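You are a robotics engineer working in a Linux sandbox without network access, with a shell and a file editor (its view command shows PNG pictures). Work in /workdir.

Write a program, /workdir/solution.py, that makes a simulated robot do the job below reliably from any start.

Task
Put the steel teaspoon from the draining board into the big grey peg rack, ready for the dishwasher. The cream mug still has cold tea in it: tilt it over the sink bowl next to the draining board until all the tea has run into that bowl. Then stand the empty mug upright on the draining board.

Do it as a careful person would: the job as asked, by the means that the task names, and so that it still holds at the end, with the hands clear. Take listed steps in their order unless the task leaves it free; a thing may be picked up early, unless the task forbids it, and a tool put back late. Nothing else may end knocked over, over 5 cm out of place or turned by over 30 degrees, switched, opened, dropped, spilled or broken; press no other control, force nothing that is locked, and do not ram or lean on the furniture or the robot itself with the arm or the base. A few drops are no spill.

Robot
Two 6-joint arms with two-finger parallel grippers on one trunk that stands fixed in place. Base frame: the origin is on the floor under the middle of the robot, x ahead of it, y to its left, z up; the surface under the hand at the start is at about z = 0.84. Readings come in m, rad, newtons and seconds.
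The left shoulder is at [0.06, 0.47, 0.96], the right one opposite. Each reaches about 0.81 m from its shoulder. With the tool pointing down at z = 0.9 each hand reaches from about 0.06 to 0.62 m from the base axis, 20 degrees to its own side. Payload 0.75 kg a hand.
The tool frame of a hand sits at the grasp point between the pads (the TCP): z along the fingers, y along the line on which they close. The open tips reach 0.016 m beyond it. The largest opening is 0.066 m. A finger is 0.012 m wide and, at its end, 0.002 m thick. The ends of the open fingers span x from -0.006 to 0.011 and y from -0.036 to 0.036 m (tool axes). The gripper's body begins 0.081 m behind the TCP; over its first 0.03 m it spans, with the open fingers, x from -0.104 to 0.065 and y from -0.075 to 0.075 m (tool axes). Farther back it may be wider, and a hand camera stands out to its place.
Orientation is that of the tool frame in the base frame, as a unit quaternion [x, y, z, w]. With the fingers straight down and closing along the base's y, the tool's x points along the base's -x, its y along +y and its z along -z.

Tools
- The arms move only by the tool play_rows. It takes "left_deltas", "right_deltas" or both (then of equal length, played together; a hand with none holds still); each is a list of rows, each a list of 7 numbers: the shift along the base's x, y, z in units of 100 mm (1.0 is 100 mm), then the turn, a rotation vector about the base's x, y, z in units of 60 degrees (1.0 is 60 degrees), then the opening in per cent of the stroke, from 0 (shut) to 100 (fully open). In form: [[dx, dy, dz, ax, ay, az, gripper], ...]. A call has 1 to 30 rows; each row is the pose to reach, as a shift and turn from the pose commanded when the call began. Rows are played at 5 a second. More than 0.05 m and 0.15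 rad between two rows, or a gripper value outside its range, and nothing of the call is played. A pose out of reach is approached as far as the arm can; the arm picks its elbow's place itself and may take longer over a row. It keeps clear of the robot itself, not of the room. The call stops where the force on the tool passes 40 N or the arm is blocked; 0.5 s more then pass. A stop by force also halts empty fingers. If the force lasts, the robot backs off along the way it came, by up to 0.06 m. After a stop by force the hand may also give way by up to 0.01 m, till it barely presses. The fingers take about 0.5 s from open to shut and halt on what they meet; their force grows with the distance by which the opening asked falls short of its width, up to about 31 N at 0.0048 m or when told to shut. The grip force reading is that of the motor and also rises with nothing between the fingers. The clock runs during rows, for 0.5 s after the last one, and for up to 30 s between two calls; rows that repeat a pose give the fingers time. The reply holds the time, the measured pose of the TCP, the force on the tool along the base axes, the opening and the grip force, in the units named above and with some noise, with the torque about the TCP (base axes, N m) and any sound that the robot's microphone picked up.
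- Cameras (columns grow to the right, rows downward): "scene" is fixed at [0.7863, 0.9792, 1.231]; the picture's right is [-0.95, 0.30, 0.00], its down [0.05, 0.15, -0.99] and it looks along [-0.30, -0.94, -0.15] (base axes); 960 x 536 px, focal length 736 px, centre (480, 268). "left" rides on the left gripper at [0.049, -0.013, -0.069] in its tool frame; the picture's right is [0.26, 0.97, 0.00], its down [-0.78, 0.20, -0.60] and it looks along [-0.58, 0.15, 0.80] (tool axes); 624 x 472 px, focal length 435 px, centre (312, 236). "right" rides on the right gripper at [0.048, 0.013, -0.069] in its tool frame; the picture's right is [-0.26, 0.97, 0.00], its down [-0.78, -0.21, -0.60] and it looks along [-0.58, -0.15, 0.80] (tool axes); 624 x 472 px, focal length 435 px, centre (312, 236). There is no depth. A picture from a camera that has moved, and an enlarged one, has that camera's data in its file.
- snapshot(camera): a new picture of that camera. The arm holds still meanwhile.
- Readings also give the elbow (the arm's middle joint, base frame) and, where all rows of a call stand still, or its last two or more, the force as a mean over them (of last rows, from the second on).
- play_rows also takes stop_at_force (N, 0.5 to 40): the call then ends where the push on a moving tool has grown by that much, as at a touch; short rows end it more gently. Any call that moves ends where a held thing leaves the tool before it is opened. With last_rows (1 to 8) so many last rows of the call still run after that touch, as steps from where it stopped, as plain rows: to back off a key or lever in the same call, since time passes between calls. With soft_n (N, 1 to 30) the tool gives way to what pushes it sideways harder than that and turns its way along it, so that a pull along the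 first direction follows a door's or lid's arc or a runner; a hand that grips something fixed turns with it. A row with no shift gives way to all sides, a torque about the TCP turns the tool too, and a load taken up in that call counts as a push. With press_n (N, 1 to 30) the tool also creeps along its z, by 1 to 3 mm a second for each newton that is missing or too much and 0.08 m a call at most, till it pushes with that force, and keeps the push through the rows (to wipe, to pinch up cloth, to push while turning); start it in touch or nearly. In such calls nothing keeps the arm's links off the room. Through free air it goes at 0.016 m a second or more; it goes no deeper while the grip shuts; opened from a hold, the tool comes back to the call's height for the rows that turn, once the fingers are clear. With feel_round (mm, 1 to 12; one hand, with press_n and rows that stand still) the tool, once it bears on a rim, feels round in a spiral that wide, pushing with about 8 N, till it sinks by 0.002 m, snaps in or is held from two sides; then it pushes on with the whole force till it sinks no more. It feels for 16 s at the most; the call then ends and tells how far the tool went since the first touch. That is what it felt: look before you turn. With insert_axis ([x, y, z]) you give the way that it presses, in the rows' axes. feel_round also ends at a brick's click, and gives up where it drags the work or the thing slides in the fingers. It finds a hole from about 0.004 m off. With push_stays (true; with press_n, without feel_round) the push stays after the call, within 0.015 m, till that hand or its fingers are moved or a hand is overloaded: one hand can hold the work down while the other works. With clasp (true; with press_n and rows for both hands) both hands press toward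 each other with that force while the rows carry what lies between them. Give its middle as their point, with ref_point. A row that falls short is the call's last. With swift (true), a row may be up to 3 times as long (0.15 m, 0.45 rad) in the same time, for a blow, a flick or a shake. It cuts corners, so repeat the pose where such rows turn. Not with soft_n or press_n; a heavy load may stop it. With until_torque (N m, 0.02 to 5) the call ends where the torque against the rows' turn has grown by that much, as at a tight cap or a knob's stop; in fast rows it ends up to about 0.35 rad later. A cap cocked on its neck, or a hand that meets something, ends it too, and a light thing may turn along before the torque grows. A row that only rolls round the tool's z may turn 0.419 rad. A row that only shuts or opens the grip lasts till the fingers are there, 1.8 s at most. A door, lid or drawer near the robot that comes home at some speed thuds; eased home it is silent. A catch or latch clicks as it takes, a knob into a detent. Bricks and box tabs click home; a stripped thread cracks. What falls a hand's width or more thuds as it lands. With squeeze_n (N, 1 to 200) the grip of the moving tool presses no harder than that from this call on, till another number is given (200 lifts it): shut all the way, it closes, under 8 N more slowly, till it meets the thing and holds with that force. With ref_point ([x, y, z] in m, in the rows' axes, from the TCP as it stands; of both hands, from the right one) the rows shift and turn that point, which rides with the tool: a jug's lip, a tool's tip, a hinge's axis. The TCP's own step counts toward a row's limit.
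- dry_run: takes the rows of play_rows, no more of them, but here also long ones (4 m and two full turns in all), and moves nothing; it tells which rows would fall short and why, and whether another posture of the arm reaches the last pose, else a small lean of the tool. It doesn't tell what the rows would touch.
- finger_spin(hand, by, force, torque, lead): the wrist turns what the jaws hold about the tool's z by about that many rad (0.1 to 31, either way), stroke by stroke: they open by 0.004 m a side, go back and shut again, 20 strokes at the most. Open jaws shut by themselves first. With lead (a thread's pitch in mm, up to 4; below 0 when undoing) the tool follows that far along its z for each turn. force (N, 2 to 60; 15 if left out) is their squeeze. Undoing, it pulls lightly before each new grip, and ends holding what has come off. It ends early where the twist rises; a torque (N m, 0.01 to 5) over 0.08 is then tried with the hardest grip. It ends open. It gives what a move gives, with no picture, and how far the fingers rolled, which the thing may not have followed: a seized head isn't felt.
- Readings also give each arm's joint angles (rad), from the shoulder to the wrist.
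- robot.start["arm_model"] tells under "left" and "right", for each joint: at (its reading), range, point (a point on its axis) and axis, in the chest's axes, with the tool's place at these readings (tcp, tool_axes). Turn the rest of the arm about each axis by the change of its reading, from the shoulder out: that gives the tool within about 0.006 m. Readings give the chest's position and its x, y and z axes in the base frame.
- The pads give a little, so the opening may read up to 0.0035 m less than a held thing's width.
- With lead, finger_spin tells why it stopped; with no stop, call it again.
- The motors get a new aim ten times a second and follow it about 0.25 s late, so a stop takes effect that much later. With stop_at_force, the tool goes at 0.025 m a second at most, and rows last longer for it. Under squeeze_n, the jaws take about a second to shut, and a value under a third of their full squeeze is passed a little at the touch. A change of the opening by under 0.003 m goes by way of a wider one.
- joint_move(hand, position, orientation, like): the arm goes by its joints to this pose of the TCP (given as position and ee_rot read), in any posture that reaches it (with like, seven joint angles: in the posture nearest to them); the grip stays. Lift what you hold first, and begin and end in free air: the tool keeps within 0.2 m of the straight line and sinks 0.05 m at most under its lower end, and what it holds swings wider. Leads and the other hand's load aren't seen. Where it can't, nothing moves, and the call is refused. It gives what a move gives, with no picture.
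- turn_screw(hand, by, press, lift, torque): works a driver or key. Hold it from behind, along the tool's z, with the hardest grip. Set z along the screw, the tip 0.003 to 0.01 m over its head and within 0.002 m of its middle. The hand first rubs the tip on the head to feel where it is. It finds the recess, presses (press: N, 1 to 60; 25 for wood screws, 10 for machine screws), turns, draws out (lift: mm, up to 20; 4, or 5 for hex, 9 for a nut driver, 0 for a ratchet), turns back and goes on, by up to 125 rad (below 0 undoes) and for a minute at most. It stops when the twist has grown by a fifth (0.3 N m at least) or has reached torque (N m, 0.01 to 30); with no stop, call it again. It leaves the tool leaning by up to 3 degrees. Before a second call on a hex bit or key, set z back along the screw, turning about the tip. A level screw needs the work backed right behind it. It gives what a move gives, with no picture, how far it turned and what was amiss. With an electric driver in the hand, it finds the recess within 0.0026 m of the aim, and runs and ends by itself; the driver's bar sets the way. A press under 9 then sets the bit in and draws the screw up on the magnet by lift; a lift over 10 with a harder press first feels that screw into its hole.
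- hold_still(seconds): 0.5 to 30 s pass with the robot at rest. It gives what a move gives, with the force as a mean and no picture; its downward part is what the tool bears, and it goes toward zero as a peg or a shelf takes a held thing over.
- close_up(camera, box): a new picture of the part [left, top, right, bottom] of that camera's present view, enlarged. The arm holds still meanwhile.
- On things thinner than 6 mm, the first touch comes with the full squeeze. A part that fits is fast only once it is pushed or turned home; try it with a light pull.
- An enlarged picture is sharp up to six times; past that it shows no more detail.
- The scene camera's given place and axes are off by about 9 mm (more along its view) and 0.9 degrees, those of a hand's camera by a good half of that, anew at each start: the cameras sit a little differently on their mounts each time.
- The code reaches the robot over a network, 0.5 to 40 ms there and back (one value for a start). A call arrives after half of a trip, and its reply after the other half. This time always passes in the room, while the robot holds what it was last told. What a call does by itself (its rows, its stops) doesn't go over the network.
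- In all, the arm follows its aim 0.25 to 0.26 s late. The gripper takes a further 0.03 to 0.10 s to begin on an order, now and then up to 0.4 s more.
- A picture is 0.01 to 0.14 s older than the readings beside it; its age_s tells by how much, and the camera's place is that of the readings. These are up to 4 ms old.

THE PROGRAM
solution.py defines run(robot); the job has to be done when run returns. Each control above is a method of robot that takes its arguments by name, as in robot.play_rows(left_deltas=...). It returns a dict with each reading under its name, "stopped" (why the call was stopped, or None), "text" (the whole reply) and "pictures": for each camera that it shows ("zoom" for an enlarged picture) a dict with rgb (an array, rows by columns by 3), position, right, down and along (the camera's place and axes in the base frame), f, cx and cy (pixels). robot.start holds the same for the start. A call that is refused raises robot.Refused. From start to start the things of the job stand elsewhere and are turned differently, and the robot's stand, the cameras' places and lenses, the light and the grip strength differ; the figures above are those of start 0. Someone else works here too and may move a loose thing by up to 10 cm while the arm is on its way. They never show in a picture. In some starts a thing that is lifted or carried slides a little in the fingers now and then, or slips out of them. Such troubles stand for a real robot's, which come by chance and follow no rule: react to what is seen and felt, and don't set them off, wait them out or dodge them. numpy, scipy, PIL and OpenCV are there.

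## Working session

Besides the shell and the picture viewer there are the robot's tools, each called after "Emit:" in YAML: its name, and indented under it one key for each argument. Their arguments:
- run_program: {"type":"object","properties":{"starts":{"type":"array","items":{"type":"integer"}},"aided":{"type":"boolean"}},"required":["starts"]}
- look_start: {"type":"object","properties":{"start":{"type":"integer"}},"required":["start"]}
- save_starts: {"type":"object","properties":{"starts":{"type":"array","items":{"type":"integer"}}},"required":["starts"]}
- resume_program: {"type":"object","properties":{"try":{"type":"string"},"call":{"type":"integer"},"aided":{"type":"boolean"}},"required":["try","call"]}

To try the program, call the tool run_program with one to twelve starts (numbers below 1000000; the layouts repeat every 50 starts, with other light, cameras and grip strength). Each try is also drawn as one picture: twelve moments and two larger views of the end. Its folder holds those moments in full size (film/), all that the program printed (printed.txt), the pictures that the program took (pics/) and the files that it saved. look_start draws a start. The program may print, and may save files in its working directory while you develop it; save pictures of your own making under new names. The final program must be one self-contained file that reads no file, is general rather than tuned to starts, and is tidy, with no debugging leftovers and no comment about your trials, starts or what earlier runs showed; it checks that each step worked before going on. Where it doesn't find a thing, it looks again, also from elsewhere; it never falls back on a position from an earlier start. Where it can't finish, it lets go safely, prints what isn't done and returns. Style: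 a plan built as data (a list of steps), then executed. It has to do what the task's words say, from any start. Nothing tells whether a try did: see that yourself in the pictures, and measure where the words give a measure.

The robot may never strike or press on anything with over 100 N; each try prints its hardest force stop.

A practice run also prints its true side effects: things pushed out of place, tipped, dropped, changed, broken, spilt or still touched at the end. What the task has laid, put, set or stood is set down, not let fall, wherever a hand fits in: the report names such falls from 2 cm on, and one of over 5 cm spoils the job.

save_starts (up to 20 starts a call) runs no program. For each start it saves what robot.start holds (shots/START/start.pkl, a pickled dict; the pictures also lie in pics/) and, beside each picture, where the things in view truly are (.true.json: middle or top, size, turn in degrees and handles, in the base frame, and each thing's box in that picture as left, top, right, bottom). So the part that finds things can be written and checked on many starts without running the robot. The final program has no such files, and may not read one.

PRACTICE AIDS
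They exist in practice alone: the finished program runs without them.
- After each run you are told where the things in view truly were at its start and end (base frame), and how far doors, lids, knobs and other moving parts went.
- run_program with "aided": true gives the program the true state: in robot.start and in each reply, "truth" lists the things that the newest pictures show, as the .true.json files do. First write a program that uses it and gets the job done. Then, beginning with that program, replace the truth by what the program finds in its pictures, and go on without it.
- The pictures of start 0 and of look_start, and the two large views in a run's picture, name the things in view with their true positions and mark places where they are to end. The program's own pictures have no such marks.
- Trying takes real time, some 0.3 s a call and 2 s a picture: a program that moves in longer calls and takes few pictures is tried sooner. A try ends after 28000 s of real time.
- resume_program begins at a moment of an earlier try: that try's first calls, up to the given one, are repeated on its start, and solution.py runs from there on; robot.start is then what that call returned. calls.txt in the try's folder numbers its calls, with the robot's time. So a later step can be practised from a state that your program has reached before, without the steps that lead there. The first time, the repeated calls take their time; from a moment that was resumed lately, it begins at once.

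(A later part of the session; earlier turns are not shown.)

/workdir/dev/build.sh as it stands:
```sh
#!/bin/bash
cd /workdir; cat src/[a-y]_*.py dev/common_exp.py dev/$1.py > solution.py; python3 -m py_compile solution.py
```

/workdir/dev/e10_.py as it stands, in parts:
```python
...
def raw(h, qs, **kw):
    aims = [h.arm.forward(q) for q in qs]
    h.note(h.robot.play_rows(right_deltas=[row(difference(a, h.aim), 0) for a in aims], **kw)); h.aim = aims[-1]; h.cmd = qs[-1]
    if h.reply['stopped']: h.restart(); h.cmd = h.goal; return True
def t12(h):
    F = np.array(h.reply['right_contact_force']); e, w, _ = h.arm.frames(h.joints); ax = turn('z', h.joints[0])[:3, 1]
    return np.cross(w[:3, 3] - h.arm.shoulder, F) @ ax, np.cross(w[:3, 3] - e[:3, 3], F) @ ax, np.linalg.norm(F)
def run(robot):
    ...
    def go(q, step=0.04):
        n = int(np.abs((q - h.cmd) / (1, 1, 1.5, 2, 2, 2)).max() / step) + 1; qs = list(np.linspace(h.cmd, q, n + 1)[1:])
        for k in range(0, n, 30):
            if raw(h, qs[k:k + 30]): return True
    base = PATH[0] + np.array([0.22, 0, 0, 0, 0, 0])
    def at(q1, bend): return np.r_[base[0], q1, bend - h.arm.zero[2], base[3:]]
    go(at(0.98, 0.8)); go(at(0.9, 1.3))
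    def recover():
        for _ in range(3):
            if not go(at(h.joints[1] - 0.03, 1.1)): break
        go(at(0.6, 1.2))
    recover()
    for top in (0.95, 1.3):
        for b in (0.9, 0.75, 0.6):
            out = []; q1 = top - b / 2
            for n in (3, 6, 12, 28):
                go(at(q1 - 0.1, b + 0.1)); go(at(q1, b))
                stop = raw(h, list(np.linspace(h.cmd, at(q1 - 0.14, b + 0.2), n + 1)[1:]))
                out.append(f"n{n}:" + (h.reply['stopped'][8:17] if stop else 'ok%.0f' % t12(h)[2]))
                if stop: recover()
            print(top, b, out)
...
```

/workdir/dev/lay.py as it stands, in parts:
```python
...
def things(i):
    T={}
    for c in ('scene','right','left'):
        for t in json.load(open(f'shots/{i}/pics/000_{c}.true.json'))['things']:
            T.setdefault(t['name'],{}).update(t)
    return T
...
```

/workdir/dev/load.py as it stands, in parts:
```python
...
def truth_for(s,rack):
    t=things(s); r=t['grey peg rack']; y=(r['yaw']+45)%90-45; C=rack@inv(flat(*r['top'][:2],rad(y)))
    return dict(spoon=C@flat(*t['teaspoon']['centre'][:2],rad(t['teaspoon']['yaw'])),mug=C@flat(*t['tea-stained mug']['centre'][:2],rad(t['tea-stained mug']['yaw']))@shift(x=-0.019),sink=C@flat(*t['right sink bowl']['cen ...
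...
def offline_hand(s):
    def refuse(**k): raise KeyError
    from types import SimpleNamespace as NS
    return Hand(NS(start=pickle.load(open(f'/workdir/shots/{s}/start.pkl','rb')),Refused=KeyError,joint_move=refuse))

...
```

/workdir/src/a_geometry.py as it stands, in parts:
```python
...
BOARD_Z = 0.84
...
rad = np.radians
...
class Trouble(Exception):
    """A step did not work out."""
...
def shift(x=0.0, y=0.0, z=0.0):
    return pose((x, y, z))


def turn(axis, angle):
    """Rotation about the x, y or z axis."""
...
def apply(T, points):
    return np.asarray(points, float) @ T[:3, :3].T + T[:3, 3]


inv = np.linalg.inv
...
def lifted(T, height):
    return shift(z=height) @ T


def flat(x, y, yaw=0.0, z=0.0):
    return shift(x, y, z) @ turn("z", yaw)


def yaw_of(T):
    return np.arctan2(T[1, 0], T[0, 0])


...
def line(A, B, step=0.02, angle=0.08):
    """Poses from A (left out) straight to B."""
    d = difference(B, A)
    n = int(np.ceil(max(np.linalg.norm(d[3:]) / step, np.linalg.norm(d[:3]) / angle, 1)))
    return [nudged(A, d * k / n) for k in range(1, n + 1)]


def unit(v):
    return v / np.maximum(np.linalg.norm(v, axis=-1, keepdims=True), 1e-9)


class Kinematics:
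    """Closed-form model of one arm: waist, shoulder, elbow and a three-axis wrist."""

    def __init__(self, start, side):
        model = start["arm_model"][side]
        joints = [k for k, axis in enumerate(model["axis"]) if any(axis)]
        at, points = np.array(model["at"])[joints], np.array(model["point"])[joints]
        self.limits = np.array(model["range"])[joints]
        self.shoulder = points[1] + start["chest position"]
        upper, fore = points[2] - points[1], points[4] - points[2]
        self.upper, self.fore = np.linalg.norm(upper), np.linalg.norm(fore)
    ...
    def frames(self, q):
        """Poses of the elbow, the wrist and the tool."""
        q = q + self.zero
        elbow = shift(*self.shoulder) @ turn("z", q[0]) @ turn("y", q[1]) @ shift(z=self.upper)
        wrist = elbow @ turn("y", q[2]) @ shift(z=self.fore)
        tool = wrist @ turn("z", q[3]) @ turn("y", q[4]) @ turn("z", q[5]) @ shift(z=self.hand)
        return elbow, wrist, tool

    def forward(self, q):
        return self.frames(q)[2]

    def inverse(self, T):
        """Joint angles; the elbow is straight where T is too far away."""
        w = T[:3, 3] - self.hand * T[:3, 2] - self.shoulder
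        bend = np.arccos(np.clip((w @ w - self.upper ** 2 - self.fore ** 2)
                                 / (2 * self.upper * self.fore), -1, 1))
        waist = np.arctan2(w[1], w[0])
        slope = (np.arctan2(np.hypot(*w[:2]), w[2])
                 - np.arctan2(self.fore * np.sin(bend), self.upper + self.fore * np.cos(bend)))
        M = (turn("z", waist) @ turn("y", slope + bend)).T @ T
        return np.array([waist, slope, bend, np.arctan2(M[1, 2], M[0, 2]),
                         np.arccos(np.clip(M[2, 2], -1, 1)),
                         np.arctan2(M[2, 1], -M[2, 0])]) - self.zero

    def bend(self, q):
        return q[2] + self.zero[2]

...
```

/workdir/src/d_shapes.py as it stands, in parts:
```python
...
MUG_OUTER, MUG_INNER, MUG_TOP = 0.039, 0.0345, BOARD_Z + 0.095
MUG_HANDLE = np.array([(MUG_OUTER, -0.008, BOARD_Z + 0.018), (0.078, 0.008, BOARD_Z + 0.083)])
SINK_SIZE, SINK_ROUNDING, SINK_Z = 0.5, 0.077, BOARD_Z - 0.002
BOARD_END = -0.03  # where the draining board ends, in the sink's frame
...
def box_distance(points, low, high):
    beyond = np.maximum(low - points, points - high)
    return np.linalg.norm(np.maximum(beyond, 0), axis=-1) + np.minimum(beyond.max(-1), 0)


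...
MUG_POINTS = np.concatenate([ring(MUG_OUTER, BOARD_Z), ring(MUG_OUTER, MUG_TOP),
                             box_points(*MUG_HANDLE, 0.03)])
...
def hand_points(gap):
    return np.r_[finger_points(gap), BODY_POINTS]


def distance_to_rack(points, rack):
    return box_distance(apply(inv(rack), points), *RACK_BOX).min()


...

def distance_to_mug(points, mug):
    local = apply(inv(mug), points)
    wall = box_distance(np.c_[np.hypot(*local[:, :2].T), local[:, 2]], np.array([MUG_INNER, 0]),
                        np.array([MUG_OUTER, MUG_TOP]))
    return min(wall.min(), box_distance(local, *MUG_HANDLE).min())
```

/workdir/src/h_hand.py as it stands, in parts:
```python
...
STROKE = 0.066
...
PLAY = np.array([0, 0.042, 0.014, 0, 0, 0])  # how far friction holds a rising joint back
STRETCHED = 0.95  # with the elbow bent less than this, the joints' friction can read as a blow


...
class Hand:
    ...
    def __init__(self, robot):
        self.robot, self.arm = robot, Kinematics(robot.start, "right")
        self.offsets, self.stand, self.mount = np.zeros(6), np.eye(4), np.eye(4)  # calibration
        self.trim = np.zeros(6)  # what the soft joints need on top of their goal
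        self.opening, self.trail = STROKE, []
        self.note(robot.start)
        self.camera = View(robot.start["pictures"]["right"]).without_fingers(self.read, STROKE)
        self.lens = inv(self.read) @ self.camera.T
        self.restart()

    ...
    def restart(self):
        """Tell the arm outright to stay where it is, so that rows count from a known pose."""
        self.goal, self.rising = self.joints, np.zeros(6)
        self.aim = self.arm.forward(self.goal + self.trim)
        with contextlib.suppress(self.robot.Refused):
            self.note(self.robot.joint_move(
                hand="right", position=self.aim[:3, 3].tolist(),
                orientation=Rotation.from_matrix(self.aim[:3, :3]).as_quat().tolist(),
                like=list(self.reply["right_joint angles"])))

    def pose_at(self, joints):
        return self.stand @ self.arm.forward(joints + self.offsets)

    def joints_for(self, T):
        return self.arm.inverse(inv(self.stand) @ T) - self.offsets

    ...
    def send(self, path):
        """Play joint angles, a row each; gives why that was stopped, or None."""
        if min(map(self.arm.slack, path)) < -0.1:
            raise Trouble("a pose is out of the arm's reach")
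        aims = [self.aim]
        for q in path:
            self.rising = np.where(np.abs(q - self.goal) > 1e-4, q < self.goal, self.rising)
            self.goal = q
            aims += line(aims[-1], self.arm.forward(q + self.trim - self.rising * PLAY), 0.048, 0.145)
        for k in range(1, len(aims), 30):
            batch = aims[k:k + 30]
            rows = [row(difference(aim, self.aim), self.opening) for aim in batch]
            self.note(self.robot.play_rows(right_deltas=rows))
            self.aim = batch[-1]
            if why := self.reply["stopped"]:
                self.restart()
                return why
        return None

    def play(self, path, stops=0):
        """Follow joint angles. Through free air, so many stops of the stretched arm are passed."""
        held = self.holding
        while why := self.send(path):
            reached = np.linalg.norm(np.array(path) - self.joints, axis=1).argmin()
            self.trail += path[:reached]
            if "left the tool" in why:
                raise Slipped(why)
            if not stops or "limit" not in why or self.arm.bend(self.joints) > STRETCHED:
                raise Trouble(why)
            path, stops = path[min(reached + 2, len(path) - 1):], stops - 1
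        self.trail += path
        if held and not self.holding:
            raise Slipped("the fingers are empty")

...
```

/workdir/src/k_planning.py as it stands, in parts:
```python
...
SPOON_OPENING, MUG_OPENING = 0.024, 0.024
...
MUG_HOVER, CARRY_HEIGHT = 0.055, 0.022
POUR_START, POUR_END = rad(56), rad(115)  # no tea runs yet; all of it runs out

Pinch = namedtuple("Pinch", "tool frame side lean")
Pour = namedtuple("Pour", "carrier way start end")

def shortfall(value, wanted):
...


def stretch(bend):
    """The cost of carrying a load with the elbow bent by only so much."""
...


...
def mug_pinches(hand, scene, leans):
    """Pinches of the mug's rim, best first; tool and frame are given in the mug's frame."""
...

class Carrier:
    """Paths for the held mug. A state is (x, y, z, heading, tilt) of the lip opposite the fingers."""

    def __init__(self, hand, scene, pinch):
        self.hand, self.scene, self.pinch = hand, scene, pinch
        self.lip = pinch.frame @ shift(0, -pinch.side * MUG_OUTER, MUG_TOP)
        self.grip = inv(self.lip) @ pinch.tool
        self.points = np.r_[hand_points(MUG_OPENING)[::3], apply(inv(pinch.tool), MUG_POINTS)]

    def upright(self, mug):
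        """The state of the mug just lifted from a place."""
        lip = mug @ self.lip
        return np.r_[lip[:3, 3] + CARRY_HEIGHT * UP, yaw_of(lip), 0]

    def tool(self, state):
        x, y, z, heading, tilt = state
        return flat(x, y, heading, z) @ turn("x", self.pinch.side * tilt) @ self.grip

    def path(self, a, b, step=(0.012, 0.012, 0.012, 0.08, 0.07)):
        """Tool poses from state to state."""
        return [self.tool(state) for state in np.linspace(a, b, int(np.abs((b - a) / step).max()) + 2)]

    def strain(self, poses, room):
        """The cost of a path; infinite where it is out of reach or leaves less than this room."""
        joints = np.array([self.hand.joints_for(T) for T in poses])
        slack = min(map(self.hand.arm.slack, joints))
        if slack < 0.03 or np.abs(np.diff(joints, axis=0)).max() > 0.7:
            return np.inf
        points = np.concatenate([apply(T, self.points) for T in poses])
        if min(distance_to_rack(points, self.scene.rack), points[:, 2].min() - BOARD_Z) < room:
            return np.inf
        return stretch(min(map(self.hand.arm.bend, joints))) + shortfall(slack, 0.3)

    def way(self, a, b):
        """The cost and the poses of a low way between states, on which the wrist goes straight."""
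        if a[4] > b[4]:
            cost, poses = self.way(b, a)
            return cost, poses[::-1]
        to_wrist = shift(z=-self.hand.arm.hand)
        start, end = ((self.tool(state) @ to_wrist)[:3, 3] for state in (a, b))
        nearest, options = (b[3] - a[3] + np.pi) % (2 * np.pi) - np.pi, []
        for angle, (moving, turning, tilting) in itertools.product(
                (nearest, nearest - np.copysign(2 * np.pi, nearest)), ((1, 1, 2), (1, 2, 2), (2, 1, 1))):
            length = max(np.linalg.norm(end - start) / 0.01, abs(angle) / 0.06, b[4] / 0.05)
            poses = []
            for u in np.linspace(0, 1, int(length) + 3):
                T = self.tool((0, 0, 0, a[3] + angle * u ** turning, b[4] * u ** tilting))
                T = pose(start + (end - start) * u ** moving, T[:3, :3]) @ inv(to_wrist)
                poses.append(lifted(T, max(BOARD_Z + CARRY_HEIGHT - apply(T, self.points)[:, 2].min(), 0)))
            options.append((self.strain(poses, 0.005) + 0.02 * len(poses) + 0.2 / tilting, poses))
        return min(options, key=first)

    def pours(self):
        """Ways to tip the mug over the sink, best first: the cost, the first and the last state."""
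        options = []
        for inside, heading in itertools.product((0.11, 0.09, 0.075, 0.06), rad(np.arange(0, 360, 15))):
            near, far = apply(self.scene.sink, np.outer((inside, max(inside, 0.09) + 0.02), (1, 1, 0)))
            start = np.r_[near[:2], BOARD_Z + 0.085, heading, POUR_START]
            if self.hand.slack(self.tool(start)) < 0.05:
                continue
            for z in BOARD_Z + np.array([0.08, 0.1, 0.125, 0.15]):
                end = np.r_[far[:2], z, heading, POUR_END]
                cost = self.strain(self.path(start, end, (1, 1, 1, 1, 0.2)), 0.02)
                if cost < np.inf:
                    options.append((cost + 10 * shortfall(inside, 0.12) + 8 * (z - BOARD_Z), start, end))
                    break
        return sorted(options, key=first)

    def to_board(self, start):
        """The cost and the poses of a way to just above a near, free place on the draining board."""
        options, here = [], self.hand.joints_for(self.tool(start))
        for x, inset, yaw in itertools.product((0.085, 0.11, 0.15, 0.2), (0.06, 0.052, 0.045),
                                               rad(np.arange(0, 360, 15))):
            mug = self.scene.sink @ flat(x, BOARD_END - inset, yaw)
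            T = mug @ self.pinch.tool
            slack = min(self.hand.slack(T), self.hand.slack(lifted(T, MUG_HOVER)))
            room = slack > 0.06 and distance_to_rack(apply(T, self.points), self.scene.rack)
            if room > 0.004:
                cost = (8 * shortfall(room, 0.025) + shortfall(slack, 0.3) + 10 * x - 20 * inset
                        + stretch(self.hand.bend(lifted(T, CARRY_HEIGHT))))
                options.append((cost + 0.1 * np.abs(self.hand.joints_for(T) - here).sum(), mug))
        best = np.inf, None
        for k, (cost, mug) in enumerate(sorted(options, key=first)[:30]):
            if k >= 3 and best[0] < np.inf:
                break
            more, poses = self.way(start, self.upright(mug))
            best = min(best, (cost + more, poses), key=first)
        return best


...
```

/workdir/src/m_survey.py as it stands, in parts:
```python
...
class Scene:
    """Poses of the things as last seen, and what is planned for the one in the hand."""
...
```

Emit:
resume_program:
  try: "027_start30"
  call: 127
  aided: true

```text
start 30: the program crashed; ended at 285 s after 47 calls; force stops 2, the hardest at 40 N; side effects: stained mug tipped; stained mug is still touched; stained mug does not stay where it was left; teaspoon was let fall 2 cm into its place; picture: runs/033_start30/film.png
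truly, at the start (base frame, m): teaspoon middle [0.382, -0.006, 0.845], turned 25.0 degrees; grey peg rack top [0.605, -0.357, 0.852], turned 179.0 degrees; tea-stained mug middle [0.544, -0.027, 0.887], turned 17.0 degrees; right sink bowl middle [0.603, 0.289, 0.69], turned -90.0 degrees; draining board top [0.59, -0.3, 0.84], turned -90.0 degrees; grey peg rack middle [0.605, -0.357, 0.891], turned 179.0 degrees
truly, at the end (base frame, m): teaspoon middle [0.533, -0.287, 0.86], turned -8.0 degrees; grey peg rack top [0.609, -0.356, 0.852], turned 179.0 degrees; tea-stained mug middle [0.316, 0.218, 0.965], turned 22.0 degrees; right sink bowl middle [0.603, 0.289, 0.69], turned -90.0 degrees; draining board top [0.59, -0.3, 0.84], turned -90.0 degrees
0.95 0.9 ['n3:ok26', 'n6:ok25', 'n12:ok27', 'n28:ok27']
0.95 0.75 ['n3:ok29', 'n6:ok29', 'n12:ok30', 'n28:ok30']
0.95 0.6 ['n3:ok31', 'n6:ok33', 'n12:ok32', 'n28:ok33']
Traceback (most recent call last):
  File "solution.py", line 1518, in run
    out.append(f"n{n}:" + (h.reply['stopped'][8:17] if stop else 'ok%.0f' % t12(h)[2]))
                           ~~~~~~~~~~~~~~~~~~^^^^^^
TypeError: 'NoneType' object is not subscriptable
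```

```bash
cd /workdir; python3 - <<'E'
s=open('dev/e10_.py').read()
s=s[:s.index("    for top in (0.95, 1.3):")]+'''    def load(q, m=0.3):
        e, w, t = (f[:3, 3] - h.arm.shoulder for f in h.arm.frames(q)); u = np.array([np.cos(q[0]), np.sin(q[0]), 0])
        return 0.793 * (0.0207 * np.cos(q[1]) + 0.2265 * np.sin(q[1])) + (0.322 * (e + 0.352 * (w - e)) + 0.415 * (e + 0.838 * (w - e)) + 0.71 * (w + 0.525 * (t - w)) + m * (w + 1.1 * (t - w))) @ u
    pour = base[3:].copy()
    for name, wrist, q1, b in (('up', (2.9, 1.7, -0.75), 1.0, 0.8), ('side', (1.9, 1.4, -0.75), 1.0, 0.8), ('pour', pour, 1.0, 0.8), ('pour', pour, 0.95, 0.8),
                               ('flat', (3.0, 0.25, -0.75), 0.85, 0.8), ('flat', (3.0, 0.25, -0.75), 0.8, 0.8)):
        base[3:] = wrist; recover(); go(at(q1 - 0.1, b + 0.1)); go(at(q1, b)); q0 = h.joints[1]; out = ['L%.3f' % load(h.joints)]
        for k in range(12):
            last = h.joints[1]
            if raw(h, [at(q1 - 0.03 - 0.012 * k, b - 0.015 - 0.003 * k)]): out.append('STOP'); break
            out.append('%.0f/%.0f' % (t12(h)[0], 1000 * (last - h.joints[1])))
            if q0 - h.joints[1] > 0.04: break
        print(name, q1, b, ' '.join(out), 't2 %.1f' % t12(h)[1])
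'''
open('dev/e10_.py','w').write(s)
E
cat dev/d10.py dev/e10_.py > dev/e10.py; dev/build.sh e10
```

```text
(no output)
```

Emit:
resume_program:
  try: "027_start30"
  call: 127
  aided: true

```text
start 30: the program ran to its end; ended at 308 s after 89 calls; force stops 9, the hardest at 56 N; side effects: stained mug tipped; stained mug is still touched; stained mug does not stay where it was left; teaspoon was let fall 2 cm into its place; picture: runs/034_start30/film.png
truly, at the start (base frame, m): teaspoon middle [0.382, -0.006, 0.845], turned 25.0 degrees; grey peg rack top [0.605, -0.357, 0.852], turned 179.0 degrees; tea-stained mug middle [0.544, -0.027, 0.887], turned 17.0 degrees; right sink bowl middle [0.603, 0.289, 0.69], turned -90.0 degrees; draining board top [0.59, -0.3, 0.84], turned -90.0 degrees; grey peg rack middle [0.605, -0.357, 0.891], turned 179.0 degrees
truly, at the end (base frame, m): teaspoon middle [0.533, -0.287, 0.86], turned -8.0 degrees; grey peg rack top [0.609, -0.356, 0.852], turned 179.0 degrees; tea-stained mug middle [0.424, 0.225, 0.998], turned -15.0 degrees; right sink bowl middle [0.603, 0.289, 0.69], turned -90.0 degrees; draining board top [0.59, -0.3, 0.84], turned -90.0 degrees
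up 1.0 0.8 L1.099 3/-1 4/0 6/1 6/13 7/9 7/16 6/8 t2 2.8
side 1.0 0.8 L1.098 4/-1 6/1 6/1 7/12 6/15 6/10 7/15 t2 2.8
pour 1.0 0.8 L1.169 4/-1 7/1 7/4 7/8 8/1 10/-0 STOP t2 -0.6
pour 0.95 0.8 L1.162 4/1 5/-0 7/1 7/6 8/3 9/-0 11/3 14/-2 STOP t2 -0.8
flat 0.85 0.8 L1.173 3/-1 5/-0 6/1 9/1 10/0 12/1 12/1 14/1 STOP t2 -0.5
flat 0.8 0.8 L1.163 3/-1 5/1 6/-0 9/3 10/-0 12/1 13/1 STOP t2 -0.6
```

```bash
cd /workdir; cat > dev/t41.py <<'E'
exec(open('/workdir/dev/load.py').read())
M=np.array([0.83,0.8,0.37])
def load(arm,q,mass,c):
    fr=arm.frames(q); P=np.array([T[:3,3] for T in fr]+[apply(fr[2],c)])-arm.shoulder
    return np.r_[M,mass]@P[:,:2]@(np.cos(q[0]),np.sin(q[0]))
h=offline_hand(30); l=pickle.load(open('/workdir/runs/027_start30/log.pkl','rb'))['log'][28]; c=apply(inv(l['pinch'][0]),(0.003,0,BOARD_Z+0.042)); print(c)
pour=(2.56,0.98,-0.72)
for n,w,q1,b in (('ok up', (2.9, 1.7, -0.75), 1.0, 0.8), ('ok side', (1.9, 1.4, -0.75), 1.0, 0.8), ('stuck', pour, 1.0, 0.8), ('stuck', pour, 0.95, 0.8),('stuck', (3.0, 0.25, -0.75), 0.85, 0.8), ('stuck', (3.0, 0.25, -0.75), 0.8, 0.8),('slow ok',pour,0.9,0.8),('slow ok',pour,0.9,1.0),('fast no',pour,0.89,0.95),('fast no',pour,0.85,0.9),('fast ok',pour,0.76,1.2),('fast ok',pour,0.65,0.6),('fast okish',(0.79,0.49,0.44),0.74,0.46)):
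    q=np.r_[1.04,q1,b-h.arm.zero[2],np.array(w)-(0.038,0.028,0.03)]; print(n,q1,b,'%.3f'%load(h.arm,q,0.3,c))
for run in '027_start30 027_start3 027_start4 027_start16 027_start9 025_start0 025_start5'.split():
    s=int(run.split('start')[1]); h=offline_hand(s); out=[]
    for l in pickle.load(open(f'/workdir/runs/{run}/log.pkl','rb'))['log']:
        if l.get('pinch') and l['gap']<0.02:
            q=h.arm.inverse(l['tool']); c=apply(inv(l['pinch'][0]),(0.003,0,BOARD_Z+0.042)); full=not l['tag'].startswith(('pour','stand'))
            out.append('%s %.2f'%(l['tag'][:2]+l['tag'][-2:],load(h.arm,q,0.385 if full else 0.3,c)))
    print(run,', '.join(out))
E
python3 dev/t41.py; cat dev/t34.py
```

```text
[ 0.01726211 -0.0375      0.03483919]
ok up 1.0 0.8 1.103
ok side 1.0 0.8 1.098
stuck 1.0 0.8 1.171
stuck 0.95 0.8 1.164
stuck 0.85 0.8 1.176
stuck 0.8 0.8 1.164
slow ok 0.9 0.8 1.154
slow ok 0.9 1.0 1.126
fast no 0.89 0.95 1.133
fast no 0.85 0.9 1.132
fast ok 0.76 1.2 1.063
fast ok 0.65 0.6 1.040
fast okish 0.74 0.46 1.134
027_start30 fe20 1.10, fe21 1.09, fe22 0.95, pi26 1.03, pi27 1.03, po28 1.17
027_start3 fe24 1.16, fe25 1.16, fe26 1.00, pi30 1.08, pi31 1.07, po32 1.02, fe36 1.05, fe37 1.04, fe38 1.04, pi42 1.05, pi43 1.05, po44 1.22
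027_start4 fe20 1.22, fe21 1.23, fe22 1.22, fe26 1.22, fe27 1.22, fe31 1.23, fe32 1.23, fe36 1.24, fe37 1.24, fe38 1.24, fe42 1.25, fe43 1.25, fe44 1.25
027_start16 fe21 1.15, fe22 1.15, fe26 1.15, fe27 1.15, fe28 1.15, fe32 1.17, fe33 1.17, fe37 1.18, fe38 1.18, fe42 1.18, fe43 1.18, fe44 1.17
027_start9 pi20 1.05, pi21 1.05, po22 1.09, st23 0.91
025_start0 fe20 1.10, fe21 1.10, fe22 0.87, pi26 0.99, pi27 0.99, po28 1.11, st29 0.91
025_start5 pi26 0.98, pi27 0.98, po28 1.05, st29 0.86
exec(open('dev/load.py').read())
POUR_START=rad(56)
for s in range(int(sys.argv[1]),40,2):
    h=offline_hand(s); h.offsets=rad([0,0,0,*np.random.RandomState(s).randn(3)*2.5])
    r=things(s)['grey peg rack']; rack=flat(*r['top'][:2],rad((r['yaw']+45)%90-45)); t=truth_for(s,rack); sc=NS(rack=rack,spoon=t['spoon'],mug=t['mug'],sink=t['sink']@shift(-0.256,-0.26))
    mb=lambda P: min(map(h.bend,P)); print(s,end=' ')
    try:
        c,w,a,b=pouring_grasp(h,sc); print(f"direct {c.pinch.lean} b {h.bend(w[0]):.2f} w {mb(w):.2f} p {mb(c.path(a,b)):.2f} in {apply(inv(sc.sink),a[:3])[0]:.3f}",end=' ')
    except Trouble as e: print('no direct',end=' ')
    c,w=fetching_grasp(h,sc); print(f'| fetch {c.pinch.lean} b {mb(w):.2f}')
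```

```bash
cd /workdir; cp -r src dev/src_027; python3 - <<'E'
import re
p='src/a_geometry.py'; s=open(p).read()
s=s.replace('''class Kinematics:
    """Closed-form model of one arm: waist, shoulder, elbow and a three-axis wrist."""
''','''Load = namedtuple("Load", "mass centre")  # kg, in the tool's frame
NO_LOAD = Load(0.0, np.zeros(3))
ARM_MASSES = (0.83, 0.8, 0.37)  # kg, lumped at the elbow, the wrist and the tool


class Kinematics:
    """Closed-form model of one arm: waist, shoulder, elbow and a three-axis wrist."""
''')
s=s.replace('''    def inverse(self, T):''','''    def places(self, q, load):
        """Positions of the elbow, the wrist, the tool and the load."""
        frames = self.frames(q)
        return np.array([*(T[:3, 3] for T in frames), apply(frames[2], load.centre)])

    def levers(self, places):
        """How far those places lie out from the shoulder, in the arm's upright plane."""
        out = places[..., :2] - self.shoulder[:2]
        return (out * unit(out[..., 1:2, :])).sum(-1)

    def inverse(self, T):''')
open(p,'w').write(s)

p='src/h_hand.py'; s=open(p).read()
s=s.replace('''STRETCHED = 0.95  # with the elbow bent less than this, the joints' friction can read as a blow
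''','''SAG = np.array([0, 0.065, 0.043, 0, 0, 0])  # how far a joint gives way to a moment (rad per kg m)
STRENGTH = 1.15  # the moment (kg m) under which the shoulder can no longer rise
STRETCHED = 0.8  # with the elbow bent less than this, the joints' friction can read as a blow
''')
s=s.replace('''        self.opening, self.trail = STROKE, []
''','''        self.opening, self.load = STROKE, NO_LOAD
''')
s=s.replace('''        self.aim = self.arm.forward(self.goal + self.trim)
''','''        self.aim = self.aim_for(self.goal)
''')
s=s.replace('''    def pose_at(self, joints):''','''    def aim_for(self, q):
        """The pose to ask for, so that the soft joints arrive at these angles."""
        elbow, _, _, load = self.arm.levers(self.arm.places(q, self.load))
        moments = self.load.mass * np.array([0, load, load - elbow, 0, 0, 0])
        return self.arm.forward(q + self.trim - self.rising * PLAY - moments * SAG)

    def pose_at(self, joints):''')
s=s.replace('''        for q in path:
            self.rising = np.where(np.abs(q - self.goal) > 1e-4, q < self.goal, self.rising)
            self.goal = q
            aims += line(aims[-1], self.arm.forward(q + self.trim - self.rising * PLAY), 0.048, 0.145)
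''','''        for q in path:
            self.rising = np.where(np.abs(q - self.goal) > 1e-4, q < self.goal, self.rising)
            spare = STRENGTH - self.arm.levers(self.arm.places(q, self.load)) @ (*ARM_MASSES, self.load.mass)
            rows = int(max(self.goal[1] - q[1], 0) / (0.2 * max(spare, 0.02))) + 1
            for part in np.linspace(self.goal, q, rows + 1)[1:]:
                aims += line(aims[-1], self.aim_for(part), 0.048, 0.145)
            self.goal = q
''')
s=s.replace('''            self.trail += path[:reached]
''','').replace('''        self.trail += path
''','')
open(p,'w').write(s)

p='src/k_planning.py'; s=open(p).read()
a=s.index('class Carrier:')
s=s[:a]+'''class Carrier:
    """Paths for the held mug, as lists of tool poses. The tea runs over the lip opposite the fingers."""

    def __init__(self, hand, scene, pinch):
        self.hand, self.arm, self.scene, self.pinch = hand, hand.arm, scene, pinch
        self.grip = shift(0, pinch.side * MUG_OUTER, -MUG_TOP) @ inv(pinch.frame) @ pinch.tool
        self.points = np.r_[hand_points(MUG_OPENING)[::3], apply(inv(pinch.tool), MUG_POINTS)]
        self.load = Load(MUG_MASS, apply(inv(pinch.tool), MUG_CENTRE))
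        self.to_wrist = shift(z=-hand.arm.hand)

    def tool(self, lip, heading, tilt):
        return shift(*lip) @ turn("z", heading) @ turn("x", self.pinch.side * tilt) @ self.grip

    def attitude(self, T):
        """The mug's heading and tilt."""
        lip = T @ inv(self.grip)
        return np.array([yaw_of(lip), np.arctan2(self.pinch.side * lip[2, 1], lip[2, 2])])

    def wrist(self, T):
        return (T @ self.to_wrist)[:3, 3]

    def raised(self, mug):
        """The tool's pose with the mug just lifted from a place, by the elbow alone."""
        T = mug @ self.pinch.tool
        q = self.hand.joints_for(T)
        lever = np.diff(self.arm.levers(self.arm.places(q, NO_LOAD)))[0]
        higher = self.hand.pose_at(q - (0, 0, CARRY_HEIGHT / lever, 0, 0, 0))
        return shift(*self.wrist(higher) - self.wrist(T)) @ T

    def strain(self, poses, room):
        """The cost of a path; infinite where it is out of reach or leaves less than this room."""
        joints = np.array([self.hand.joints_for(T) for T in poses])
        slack = min(map(self.arm.slack, joints))
        if slack < 0.03 or np.abs(np.diff(joints, axis=0)).max() > 0.7:
            return np.inf
        places = np.array([self.arm.places(q, self.load) for q in joints])
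        forearm = np.linspace(places[:, 0], places[:, 1], 12).reshape(-1, 3)
        for points, radius in ((np.concatenate([apply(T, self.points) for T in poses]), 0),
                               (forearm, FOREARM_RADIUS)):
            if min(distance_to_rack(points, self.scene.rack), points[:, 2].min() - BOARD_Z) < room + radius:
                return np.inf
        moments = self.arm.levers(places[1:]) @ (*ARM_MASSES, MUG_MASS)
        effort = 300 * np.maximum(-np.diff(joints[:, 1]), 0) @ np.exp((moments - STRENGTH) / 0.02)
        return effort + stretch(min(map(self.arm.bend, joints))) + shortfall(slack, 0.3)

    def leg(self, A, B, angle, powers):
        """Poses on which the wrist goes straight; a higher power puts off moving, turning or tilting."""
        (heading, tilt), last_tilt = self.attitude(A), self.attitude(B)[1]
        start, step = self.wrist(A), self.wrist(B) - self.wrist(A)
        count = max(np.linalg.norm(step) / 0.01, abs(angle) / 0.06, abs(last_tilt - tilt) / 0.05)
        poses = []
        for moved, turned, tilted in np.linspace(0, 1, int(count) + 3)[:, None] ** powers:
            T = self.tool((0, 0, 0), heading + turned * angle, tilt + tilted * (last_tilt - tilt))
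            T = shift(*start + moved * step - self.wrist(T)) @ T
            poses.append(lifted(T, max(BOARD_Z + CARRY_HEIGHT - 0.002 - apply(T, self.points)[:, 2].min(), 0)))
        return poses

    def way(self, A, B):
        """The cost and the poses of a low way from A to B.

        Where the shoulder is hard pressed, the hand first swings round the wrist to relieve it.
        """
        best, late = (np.inf, None), 2 if self.attitude(A)[1] < self.attitude(B)[1] else 0.7
        for swing in rad([0, 45, 90, -45]):
            pivot = shift(*self.wrist(A))
            via = pivot @ turn("z", swing) @ inv(pivot) @ A
            tuck = self.leg(A, via, swing, (1, 1, 1))[:-1] if swing else []
            nearest = (self.attitude(B)[0] - self.attitude(via)[0] + np.pi) % (2 * np.pi) - np.pi
            for angle, powers in itertools.product((nearest, nearest - np.copysign(2 * np.pi, nearest)),
                                                   ((1, 1, late), (1, 2, late), (2, 1, 1))):
                poses = tuck + self.leg(via, B, angle, np.array(powers))
                best = min(best, (self.strain(poses, 0.005) + 0.02 * len(poses), poses), key=first)
            if best[0] < 2.5:
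                break
        return best

    def tipping(self, start, floor, step):
        """Poses that tip the mug about its lip, which rises where the wrist would sink below a floor."""
        lip, (heading, _) = (start @ inv(self.grip))[:3, 3], self.attitude(start)
        tilts = np.linspace(POUR_START, POUR_END, int((POUR_END - POUR_START) / step) + 2)
        return [lifted(T, max(floor - self.wrist(T)[2], 0))
                for T in (self.tool(lip, heading, tilt) for tilt in tilts)]

    def pours(self):
        """Ways to tip the mug over the sink, best first: the cost, the first pose and the wrist's floor."""
        options = []
        for spot, heading in itertools.product(POUR_SPOTS, rad(np.arange(0, 360, 15))):
            lip = flat(*spot, heading, POUR_HEIGHT)
            inside = -distance_to_sink(apply(lip, [(0, 0, 0), (0, -self.pinch.side * THROW, 0)])).max()
            lip = self.scene.sink @ lip
            start = self.tool(lip[:3, 3], yaw_of(lip), POUR_START)
            if inside < 0.04 or self.hand.slack(start) < 0.05:
                continue
            for floor in BOARD_Z + np.array([0.085, 0.125, 0.165]):
                poses = self.tipping(start, floor, 0.2)
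                cost = self.strain(poses + poses[::-1], 0.018)
                if cost < np.inf:
                    fall = (poses[-1] @ inv(self.grip))[2, 3] - POUR_HEIGHT
                    options.append((cost + 10 * shortfall(inside, 0.09) + 8 * fall, start, floor))
        return sorted(options, key=first)

    def to_board(self, start):
        """The cost and the poses of a way to just above a near, free place on the draining board."""
        options, here = [], self.hand.joints_for(start)
        for x, inset, yaw in itertools.product((0.085, 0.11, 0.15, 0.2), (0.06, 0.052, 0.045),
                                               rad(np.arange(0, 360, 15))):
            T = self.scene.sink @ flat(x, BOARD_END - inset, yaw) @ self.pinch.tool
            slack = min(self.hand.slack(T), self.hand.slack(lifted(T, MUG_HOVER)))
            room = slack > 0.06 and distance_to_rack(apply(T, self.points), self.scene.rack)
            if room > 0.004:
                T = lifted(T, CARRY_HEIGHT)
                cost = (8 * shortfall(room, 0.025) + shortfall(slack, 0.3) + 10 * x - 20 * inset
                        + stretch(self.hand.bend(T)) + 0.1 * np.abs(self.hand.joints_for(T) - here).sum())
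                options.append((cost, T))
        best = np.inf, None
        for k, (cost, T) in enumerate(sorted(options, key=first)[:30]):
            if k >= 3 and best[0] < cost + 6:
                break
            more, poses = self.way(start, T)
            best = min(best, (cost + more, poses), key=first)
        return best


def plan_pour(hand, scene):
    """The best pinch for pouring, with the way to the sink and the poses that tip the mug."""
    pours, options = {}, []
    for cost, kind, pinch in mug_pinches(hand, scene, range(0, 26, 5))[:150]:
        if kind not in pours:
            pours[kind] = Carrier(hand, scene, pinch).pours()
        here = hand.joints_for(scene.mug @ pinch.tool)
        options += [(cost + more + 0.1 * np.abs(hand.joints_for(start) - here).sum(), pinch, start, floor)
                    for more, start, floor in pours[kind][:6]]
    best = Pour(np.inf, None, None, None)
    for tried, (cost, pinch, start, floor) in enumerate(sorted(options, key=first)[:80]):
        if cost >= best.cost or (tried > 20 and best.cost < cost + 2.5):
            break
        carrier = Carrier(hand, scene, pinch)
        more, way = carrier.way(carrier.raised(scene.mug), start)
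        if cost + more < best.cost and carrier.to_board(start)[0] < HARD:
            best = Pour(cost + more, carrier, way, carrier.tipping(start, floor, rad(1.5)))
    return best


def plan_fetch(hand, scene):
    """The best pinch and way for moving the mug to the near end of the draining board."""
    best = np.inf, None, None
    for tried, (cost, _, pinch) in enumerate(mug_pinches(hand, scene, range(10, 61, 5))[:40]):
        if tried > 5 and best[0] < cost + 8:
            break
        carrier = Carrier(hand, scene, pinch)
        more, way = carrier.to_board(carrier.raised(scene.mug))
        best = min(best, (cost + more, carrier, way), key=first)
    if best[0] == np.inf:
        raise Trouble("the mug is out of reach")
    return best
'''
s=s.replace('''Pour = namedtuple("Pour", "carrier way start end")''','''Pour = namedtuple("Pour", "cost carrier way tipping")''')
s=s.replace('''
Pinch = namedtuple(''','''POUR_HEIGHT, THROW = BOARD_Z + 0.085, 0.03  # the lip's height; how far the stream carries
POUR_SPOTS = [(0.075, 0.075), (0.095, 0.095), (0.12, 0.12), (0.12, 0.07), (0.07, 0.12)]  # in the sink
FOREARM_RADIUS = 0.042
HARD = 12  # a plan that costs more than this is a hard one

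Pinch = namedtuple(''')
open(p,'w').write(s)

p='src/d_shapes.py'; s=open(p).read()
s=s.replace('''SINK_SIZE, SINK_ROUNDING''','''MUG_MASS, MUG_CENTRE = 0.385, (0.003, 0, BOARD_Z + 0.042)  # with its tea
SINK_SIZE, SINK_ROUNDING''',1)
s=s.replace('''def distance_to_mug(''','''def distance_to_sink(points):
    """To the bowl's edge from outside, seen from above, for points in the sink's frame."""
    return box_distance(points[:, :2], SINK_ROUNDING, SINK_SIZE - SINK_ROUNDING) - SINK_ROUNDING


def distance_to_mug(''')
open(p,'w').write(s)
E
cat > dev/t34.py <<'E'
exec(open('/workdir/dev/load.py').read())
def layout(s):
    h=offline_hand(s); h.offsets=rad([0,0,0,*np.random.RandomState(s).randn(3)*2.5])
    r=things(s)['grey peg rack']; rack=flat(*r['top'][:2],rad((r['yaw']+45)%90-45)); t=truth_for(s,rack)
    return h,Scene(rack=rack,spoon=t['spoon'],mug=t['mug'],sink=t['sink']@shift(-0.256,-0.26))
def stats(h,c,P):
    J=np.array([h.joints_for(T) for T in P]); m=h.arm.levers(np.array([h.arm.places(q,c.load) for q in J]))@(*ARM_MASSES,MUG_MASS); r=-np.diff(J[:,1])>0.002
    return 'b%.2f m%.2f n%d'%(min(map(h.arm.bend,J)),m[1:][r].max() if r.any() else 0,len(P))
def tell(h,sc,p):
    if p.cost==np.inf: return 'none'
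    c=p.carrier; lip=inv(sc.sink)@p.tipping[-1]@inv(c.grip); back=c.to_board(p.tipping[0])
    return f"c{p.cost:.1f} L{c.pinch.lean} way {stats(h,c,p.way)} tip {stats(h,c,p.tipping[::-1])} lip {lip[0,3]*1e3:.0f},{lip[1,3]*1e3:.0f},{lip[2,3]*1e3-840:.0f} back c{back[0]:.1f} {stats(h,c,back[1])}"
if __name__=='__main__':
  for s in map(int,sys.argv[1:]):
    h,sc=layout(s); t0=time.time(); p=plan_pour(h,sc); print(s,tell(h,sc,p),'%.0fs'%(time.time()-t0),flush=True)
    if p.cost>6:
        t0=time.time(); cost,c,w=plan_fetch(h,sc); sc.mug=lifted(w[-1],-CARRY_HEIGHT)@inv(c.pinch.tool); print(f'    fetch c{cost:.1f} L{c.pinch.lean} {stats(h,c,w)} {time.time()-t0:.0f}s ->',tell(h,sc,plan_pour(h,sc)),flush=True)
E
(OMP_NUM_THREADS=1 timeout 500 python3 dev/t34.py 0 3 4 9 > /tmp/a.txt 2>&1 &  OMP_NUM_THREADS=1 timeout 500 python3 dev/t34.py 5 16 30 35 > /tmp/b.txt 2>&1; wait); cat /tmp/a.txt /tmp/b.txt
```

```text
0 c6.6 L25 way b0.71 m1.10 n22 tip b0.95 m1.09 n41 lip 75,75,168 back c1.5 b0.95 m1.10 n22 2s
    fetch c3.0 L25 b0.72 m1.10 n17 3s -> c6.3 L15 way b0.89 m0.00 n22 tip b0.94 m1.07 n41 lip 75,75,171 back c2.4 b0.91 m1.12 n22
3 none 0s
    fetch c7.1 L50 b0.79 m1.08 n61 11s -> c3087.8 L25 way b0.36 m0.00 n22 tip b0.36 m0.00 n41 lip 75,75,168 back c11.7 b0.36 m1.09 n50
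4 none 0s
    fetch c14.9 L60 b0.65 m1.12 n72 25s -> c3162.3 L25 way b0.36 m0.00 n22 tip b0.36 m0.00 n41 lip 75,75,168 back c12.0 b0.36 m1.09 n50
9 c5.2 L25 way b0.86 m1.06 n23 tip b1.01 m1.07 n41 lip 75,75,88 back c1.3 b0.82 m1.08 n49 3s
5 c3.6 L5 way b0.96 m0.97 n22 tip b1.03 m1.02 n41 lip 75,75,93 back c0.5 b1.00 m1.08 n22 2s
16 none 0s
    fetch c4.6 L45 b0.77 m1.03 n57 3s -> c2028.4 L25 way b0.36 m0.00 n22 tip b0.36 m0.00 n41 lip 75,75,168 back c10.5 b0.36 m1.08 n50
30 c97.8 L25 way b0.63 m0.00 n72 tip b0.72 m1.15 n41 lip 75,75,168 back c2.2 b0.72 m1.04 n50 2s
    fetch c3.7 L30 b0.73 m1.06 n57 2s -> c97.2 L25 way b0.72 m0.00 n22 tip b0.72 m1.15 n41 lip 75,75,168 back c2.2 b0.72 m1.04 n50
35 none 0s
    fetch c9.4 L55 b0.78 m1.04 n51 2s -> none
```

```bash
cd /workdir; cat > dev/t42.py <<'E'
exec(open('/workdir/dev/t34.py').read().split("if __name__")[0])
rows=[]
for s in range(40):
    h,sc=layout(s); c=sc.sink[:2,3]; R=h.arm.shoulder[:2]; L=R*(1,-1); m=sc.mug[:2,3]
    rows.append((np.linalg.norm(c-R),f"{s:2d} corner {c.round(3)} rR {np.linalg.norm(c-R):.3f} | mug {(m-c).round(3)} rR {np.linalg.norm(m-R):.3f} rL {np.linalg.norm(m-L):.3f} | rackcorner {(apply(sc.rack,(-.25,.25,0))[:2]-c).round(3)} z{h.arm.shoulder[2]:.3f}"))
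for r in sorted(rows): print(r[1])
E
python3 dev/t42.py
```

```text
13 corner [ 0.298 -0.071] rR 0.465 | mug [ 0.167 -0.083] rR 0.514 rL 0.744 | rackcorner [ 0.009 -0.145] z0.960
12 corner [ 0.298 -0.071] rR 0.465 | mug [ 0.168 -0.037] rR 0.544 rL 0.707 | rackcorner [ 0.033 -0.145] z0.960
28 corner [ 0.347 -0.071] rR 0.491 | mug [ 0.176 -0.05 ] rR 0.579 rL 0.751 | rackcorner [ 0.021 -0.144] z0.960
 6 corner [ 0.347 -0.071] rR 0.491 | mug [ 0.223 -0.067] rR 0.609 rL 0.794 | rackcorner [ 0.026 -0.145] z0.960
17 corner [ 0.347 -0.071] rR 0.491 | mug [ 0.206 -0.091] rR 0.581 rL 0.802 | rackcorner [ 0.006 -0.145] z0.960
37 corner [ 0.347 -0.071] rR 0.492 | mug [ 0.151 -0.043] rR 0.565 rL 0.730 | rackcorner [ 0.014 -0.145] z0.960
31 corner [ 0.348 -0.071] rR 0.492 | mug [ 0.24  -0.055] rR 0.630 rL 0.796 | rackcorner [ 0.029 -0.145] z0.960
18 corner [ 0.348 -0.071] rR 0.492 | mug [ 0.265 -0.083] rR 0.637 rL 0.833 | rackcorner [ 0.033 -0.145] z0.960
20 corner [ 0.348 -0.071] rR 0.492 | mug [ 0.189 -0.082] rR 0.573 rL 0.785 | rackcorner [ 0.013 -0.145] z0.960
 2 corner [ 0.298 -0.021] rR 0.508 | mug [ 0.243 -0.092] rR 0.598 rL 0.755 | rackcorner [ 0.008 -0.145] z0.960
32 corner [ 0.298 -0.021] rR 0.508 | mug [ 0.187 -0.035] rR 0.593 rL 0.677 | rackcorner [ 0.036 -0.145] z0.960
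33 corner [ 0.298 -0.021] rR 0.508 | mug [ 0.155 -0.07 ] rR 0.546 rL 0.685 | rackcorner [-0.014 -0.154] z0.960
 5 corner [ 0.298 -0.021] rR 0.508 | mug [ 0.101 -0.068] rR 0.510 rL 0.654 | rackcorner [-0.014 -0.162] z0.960
 8 corner [ 0.298 -0.021] rR 0.508 | mug [ 0.216 -0.067] rR 0.594 rL 0.720 | rackcorner [-0.014 -0.145] z0.960
19 corner [ 0.298 -0.021] rR 0.508 | mug [ 0.244 -0.075] rR 0.610 rL 0.744 | rackcorner [ 0.032 -0.145] z0.960
39 corner [ 0.298 -0.021] rR 0.508 | mug [ 0.128 -0.057] rR 0.536 rL 0.659 | rackcorner [ 0.006 -0.145] z0.960
10 corner [ 0.347 -0.021] rR 0.533 | mug [ 0.223 -0.045] rR 0.650 rL 0.739 | rackcorner [ 0.    -0.145] z0.960
21 corner [ 0.347 -0.021] rR 0.533 | mug [ 0.215 -0.054] rR 0.639 rL 0.740 | rackcorner [ 0.017 -0.145] z0.960
 9 corner [ 0.347 -0.021] rR 0.533 | mug [ 0.156 -0.032] rR 0.608 rL 0.685 | rackcorner [ 0.013 -0.145] z0.960
38 corner [ 0.347 -0.021] rR 0.533 | mug [ 0.132 -0.041] rR 0.585 rL 0.677 | rackcorner [ 0.017 -0.145] z0.960
36 corner [ 0.347 -0.021] rR 0.533 | mug [ 0.178 -0.079] rR 0.594 rL 0.736 | rackcorner [-0.005 -0.145] z0.960
11 corner [ 0.347 -0.021] rR 0.533 | mug [ 0.179 -0.083] rR 0.592 rL 0.740 | rackcorner [ 0.032 -0.145] z0.960
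34 corner [ 0.348 -0.021] rR 0.533 | mug [ 0.132 -0.069] rR 0.567 rL 0.700 | rackcorner [ 0.021 -0.145] z0.960
 1 corner [ 0.348 -0.021] rR 0.533 | mug [ 0.217 -0.046] rR 0.646 rL 0.737 | rackcorner [-0.032 -0.145] z0.960
26 corner [ 0.348 -0.021] rR 0.533 | mug [ 0.153 -0.057] rR 0.590 rL 0.704 | rackcorner [-0.014 -0.163] z0.960
27 corner [ 0.348 -0.021] rR 0.533 | mug [ 0.2  -0.07] rR 0.618 rL 0.743 | rackcorner [ 0.004 -0.145] z0.960
15 corner [ 0.348 -0.021] rR 0.534 | mug [ 0.203 -0.074] rR 0.618 rL 0.749 | rackcorner [ 0.018 -0.159] z0.960
 0 corner [ 0.348 -0.021] rR 0.534 | mug [ 0.216 -0.073] rR 0.629 rL 0.757 | rackcorner [ 0.026 -0.145] z0.960
23 corner [0.298 0.029] rR 0.553 | mug [ 0.138 -0.081] rR 0.563 rL 0.644 | rackcorner [ 0.021 -0.145] z0.960
25 corner [0.298 0.029] rR 0.553 | mug [ 0.156 -0.05 ] rR 0.597 rL 0.630 | rackcorner [ 0.005 -0.145] z0.960
30 corner [0.347 0.029] rR 0.576 | mug [ 0.179 -0.062] rR 0.639 rL 0.685 | rackcorner [ 0.012 -0.132] z0.960
24 corner [0.348 0.029] rR 0.576 | mug [ 0.148 -0.044] rR 0.630 rL 0.652 | rackcorner [-0.014 -0.13 ] z0.960
14 corner [0.348 0.029] rR 0.576 | mug [ 0.214 -0.053] rR 0.671 rL 0.704 | rackcorner [ 0.012 -0.145] z0.960
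22 corner [0.348 0.029] rR 0.576 | mug [ 0.221 -0.036] rR 0.687 rL 0.698 | rackcorner [ 0.015 -0.145] z0.960
 7 corner [0.348 0.029] rR 0.576 | mug [ 0.212 -0.054] rR 0.669 rL 0.704 | rackcorner [ 0.033 -0.145] z0.960
29 corner [0.348 0.029] rR 0.576 | mug [ 0.247 -0.046] rR 0.701 rL 0.723 | rackcorner [ 0.032 -0.145] z0.960
 4 corner [0.398 0.029] rR 0.603 | mug [ 0.26 -0.07] rR 0.736 rL 0.786 | rackcorner [ 0.022 -0.145] z0.960
16 corner [0.398 0.029] rR 0.603 | mug [ 0.203 -0.078] rR 0.686 rL 0.750 | rackcorner [ 0.036 -0.145] z0.960
 3 corner [0.398 0.029] rR 0.603 | mug [ 0.212 -0.083] rR 0.690 rL 0.760 | rackcorner [ 0.031 -0.145] z0.960
35 corner [0.398 0.029] rR 0.603 | mug [ 0.208 -0.041] rR 0.713 rL 0.729 | rackcorner [ 0.03  -0.145] z0.960
```

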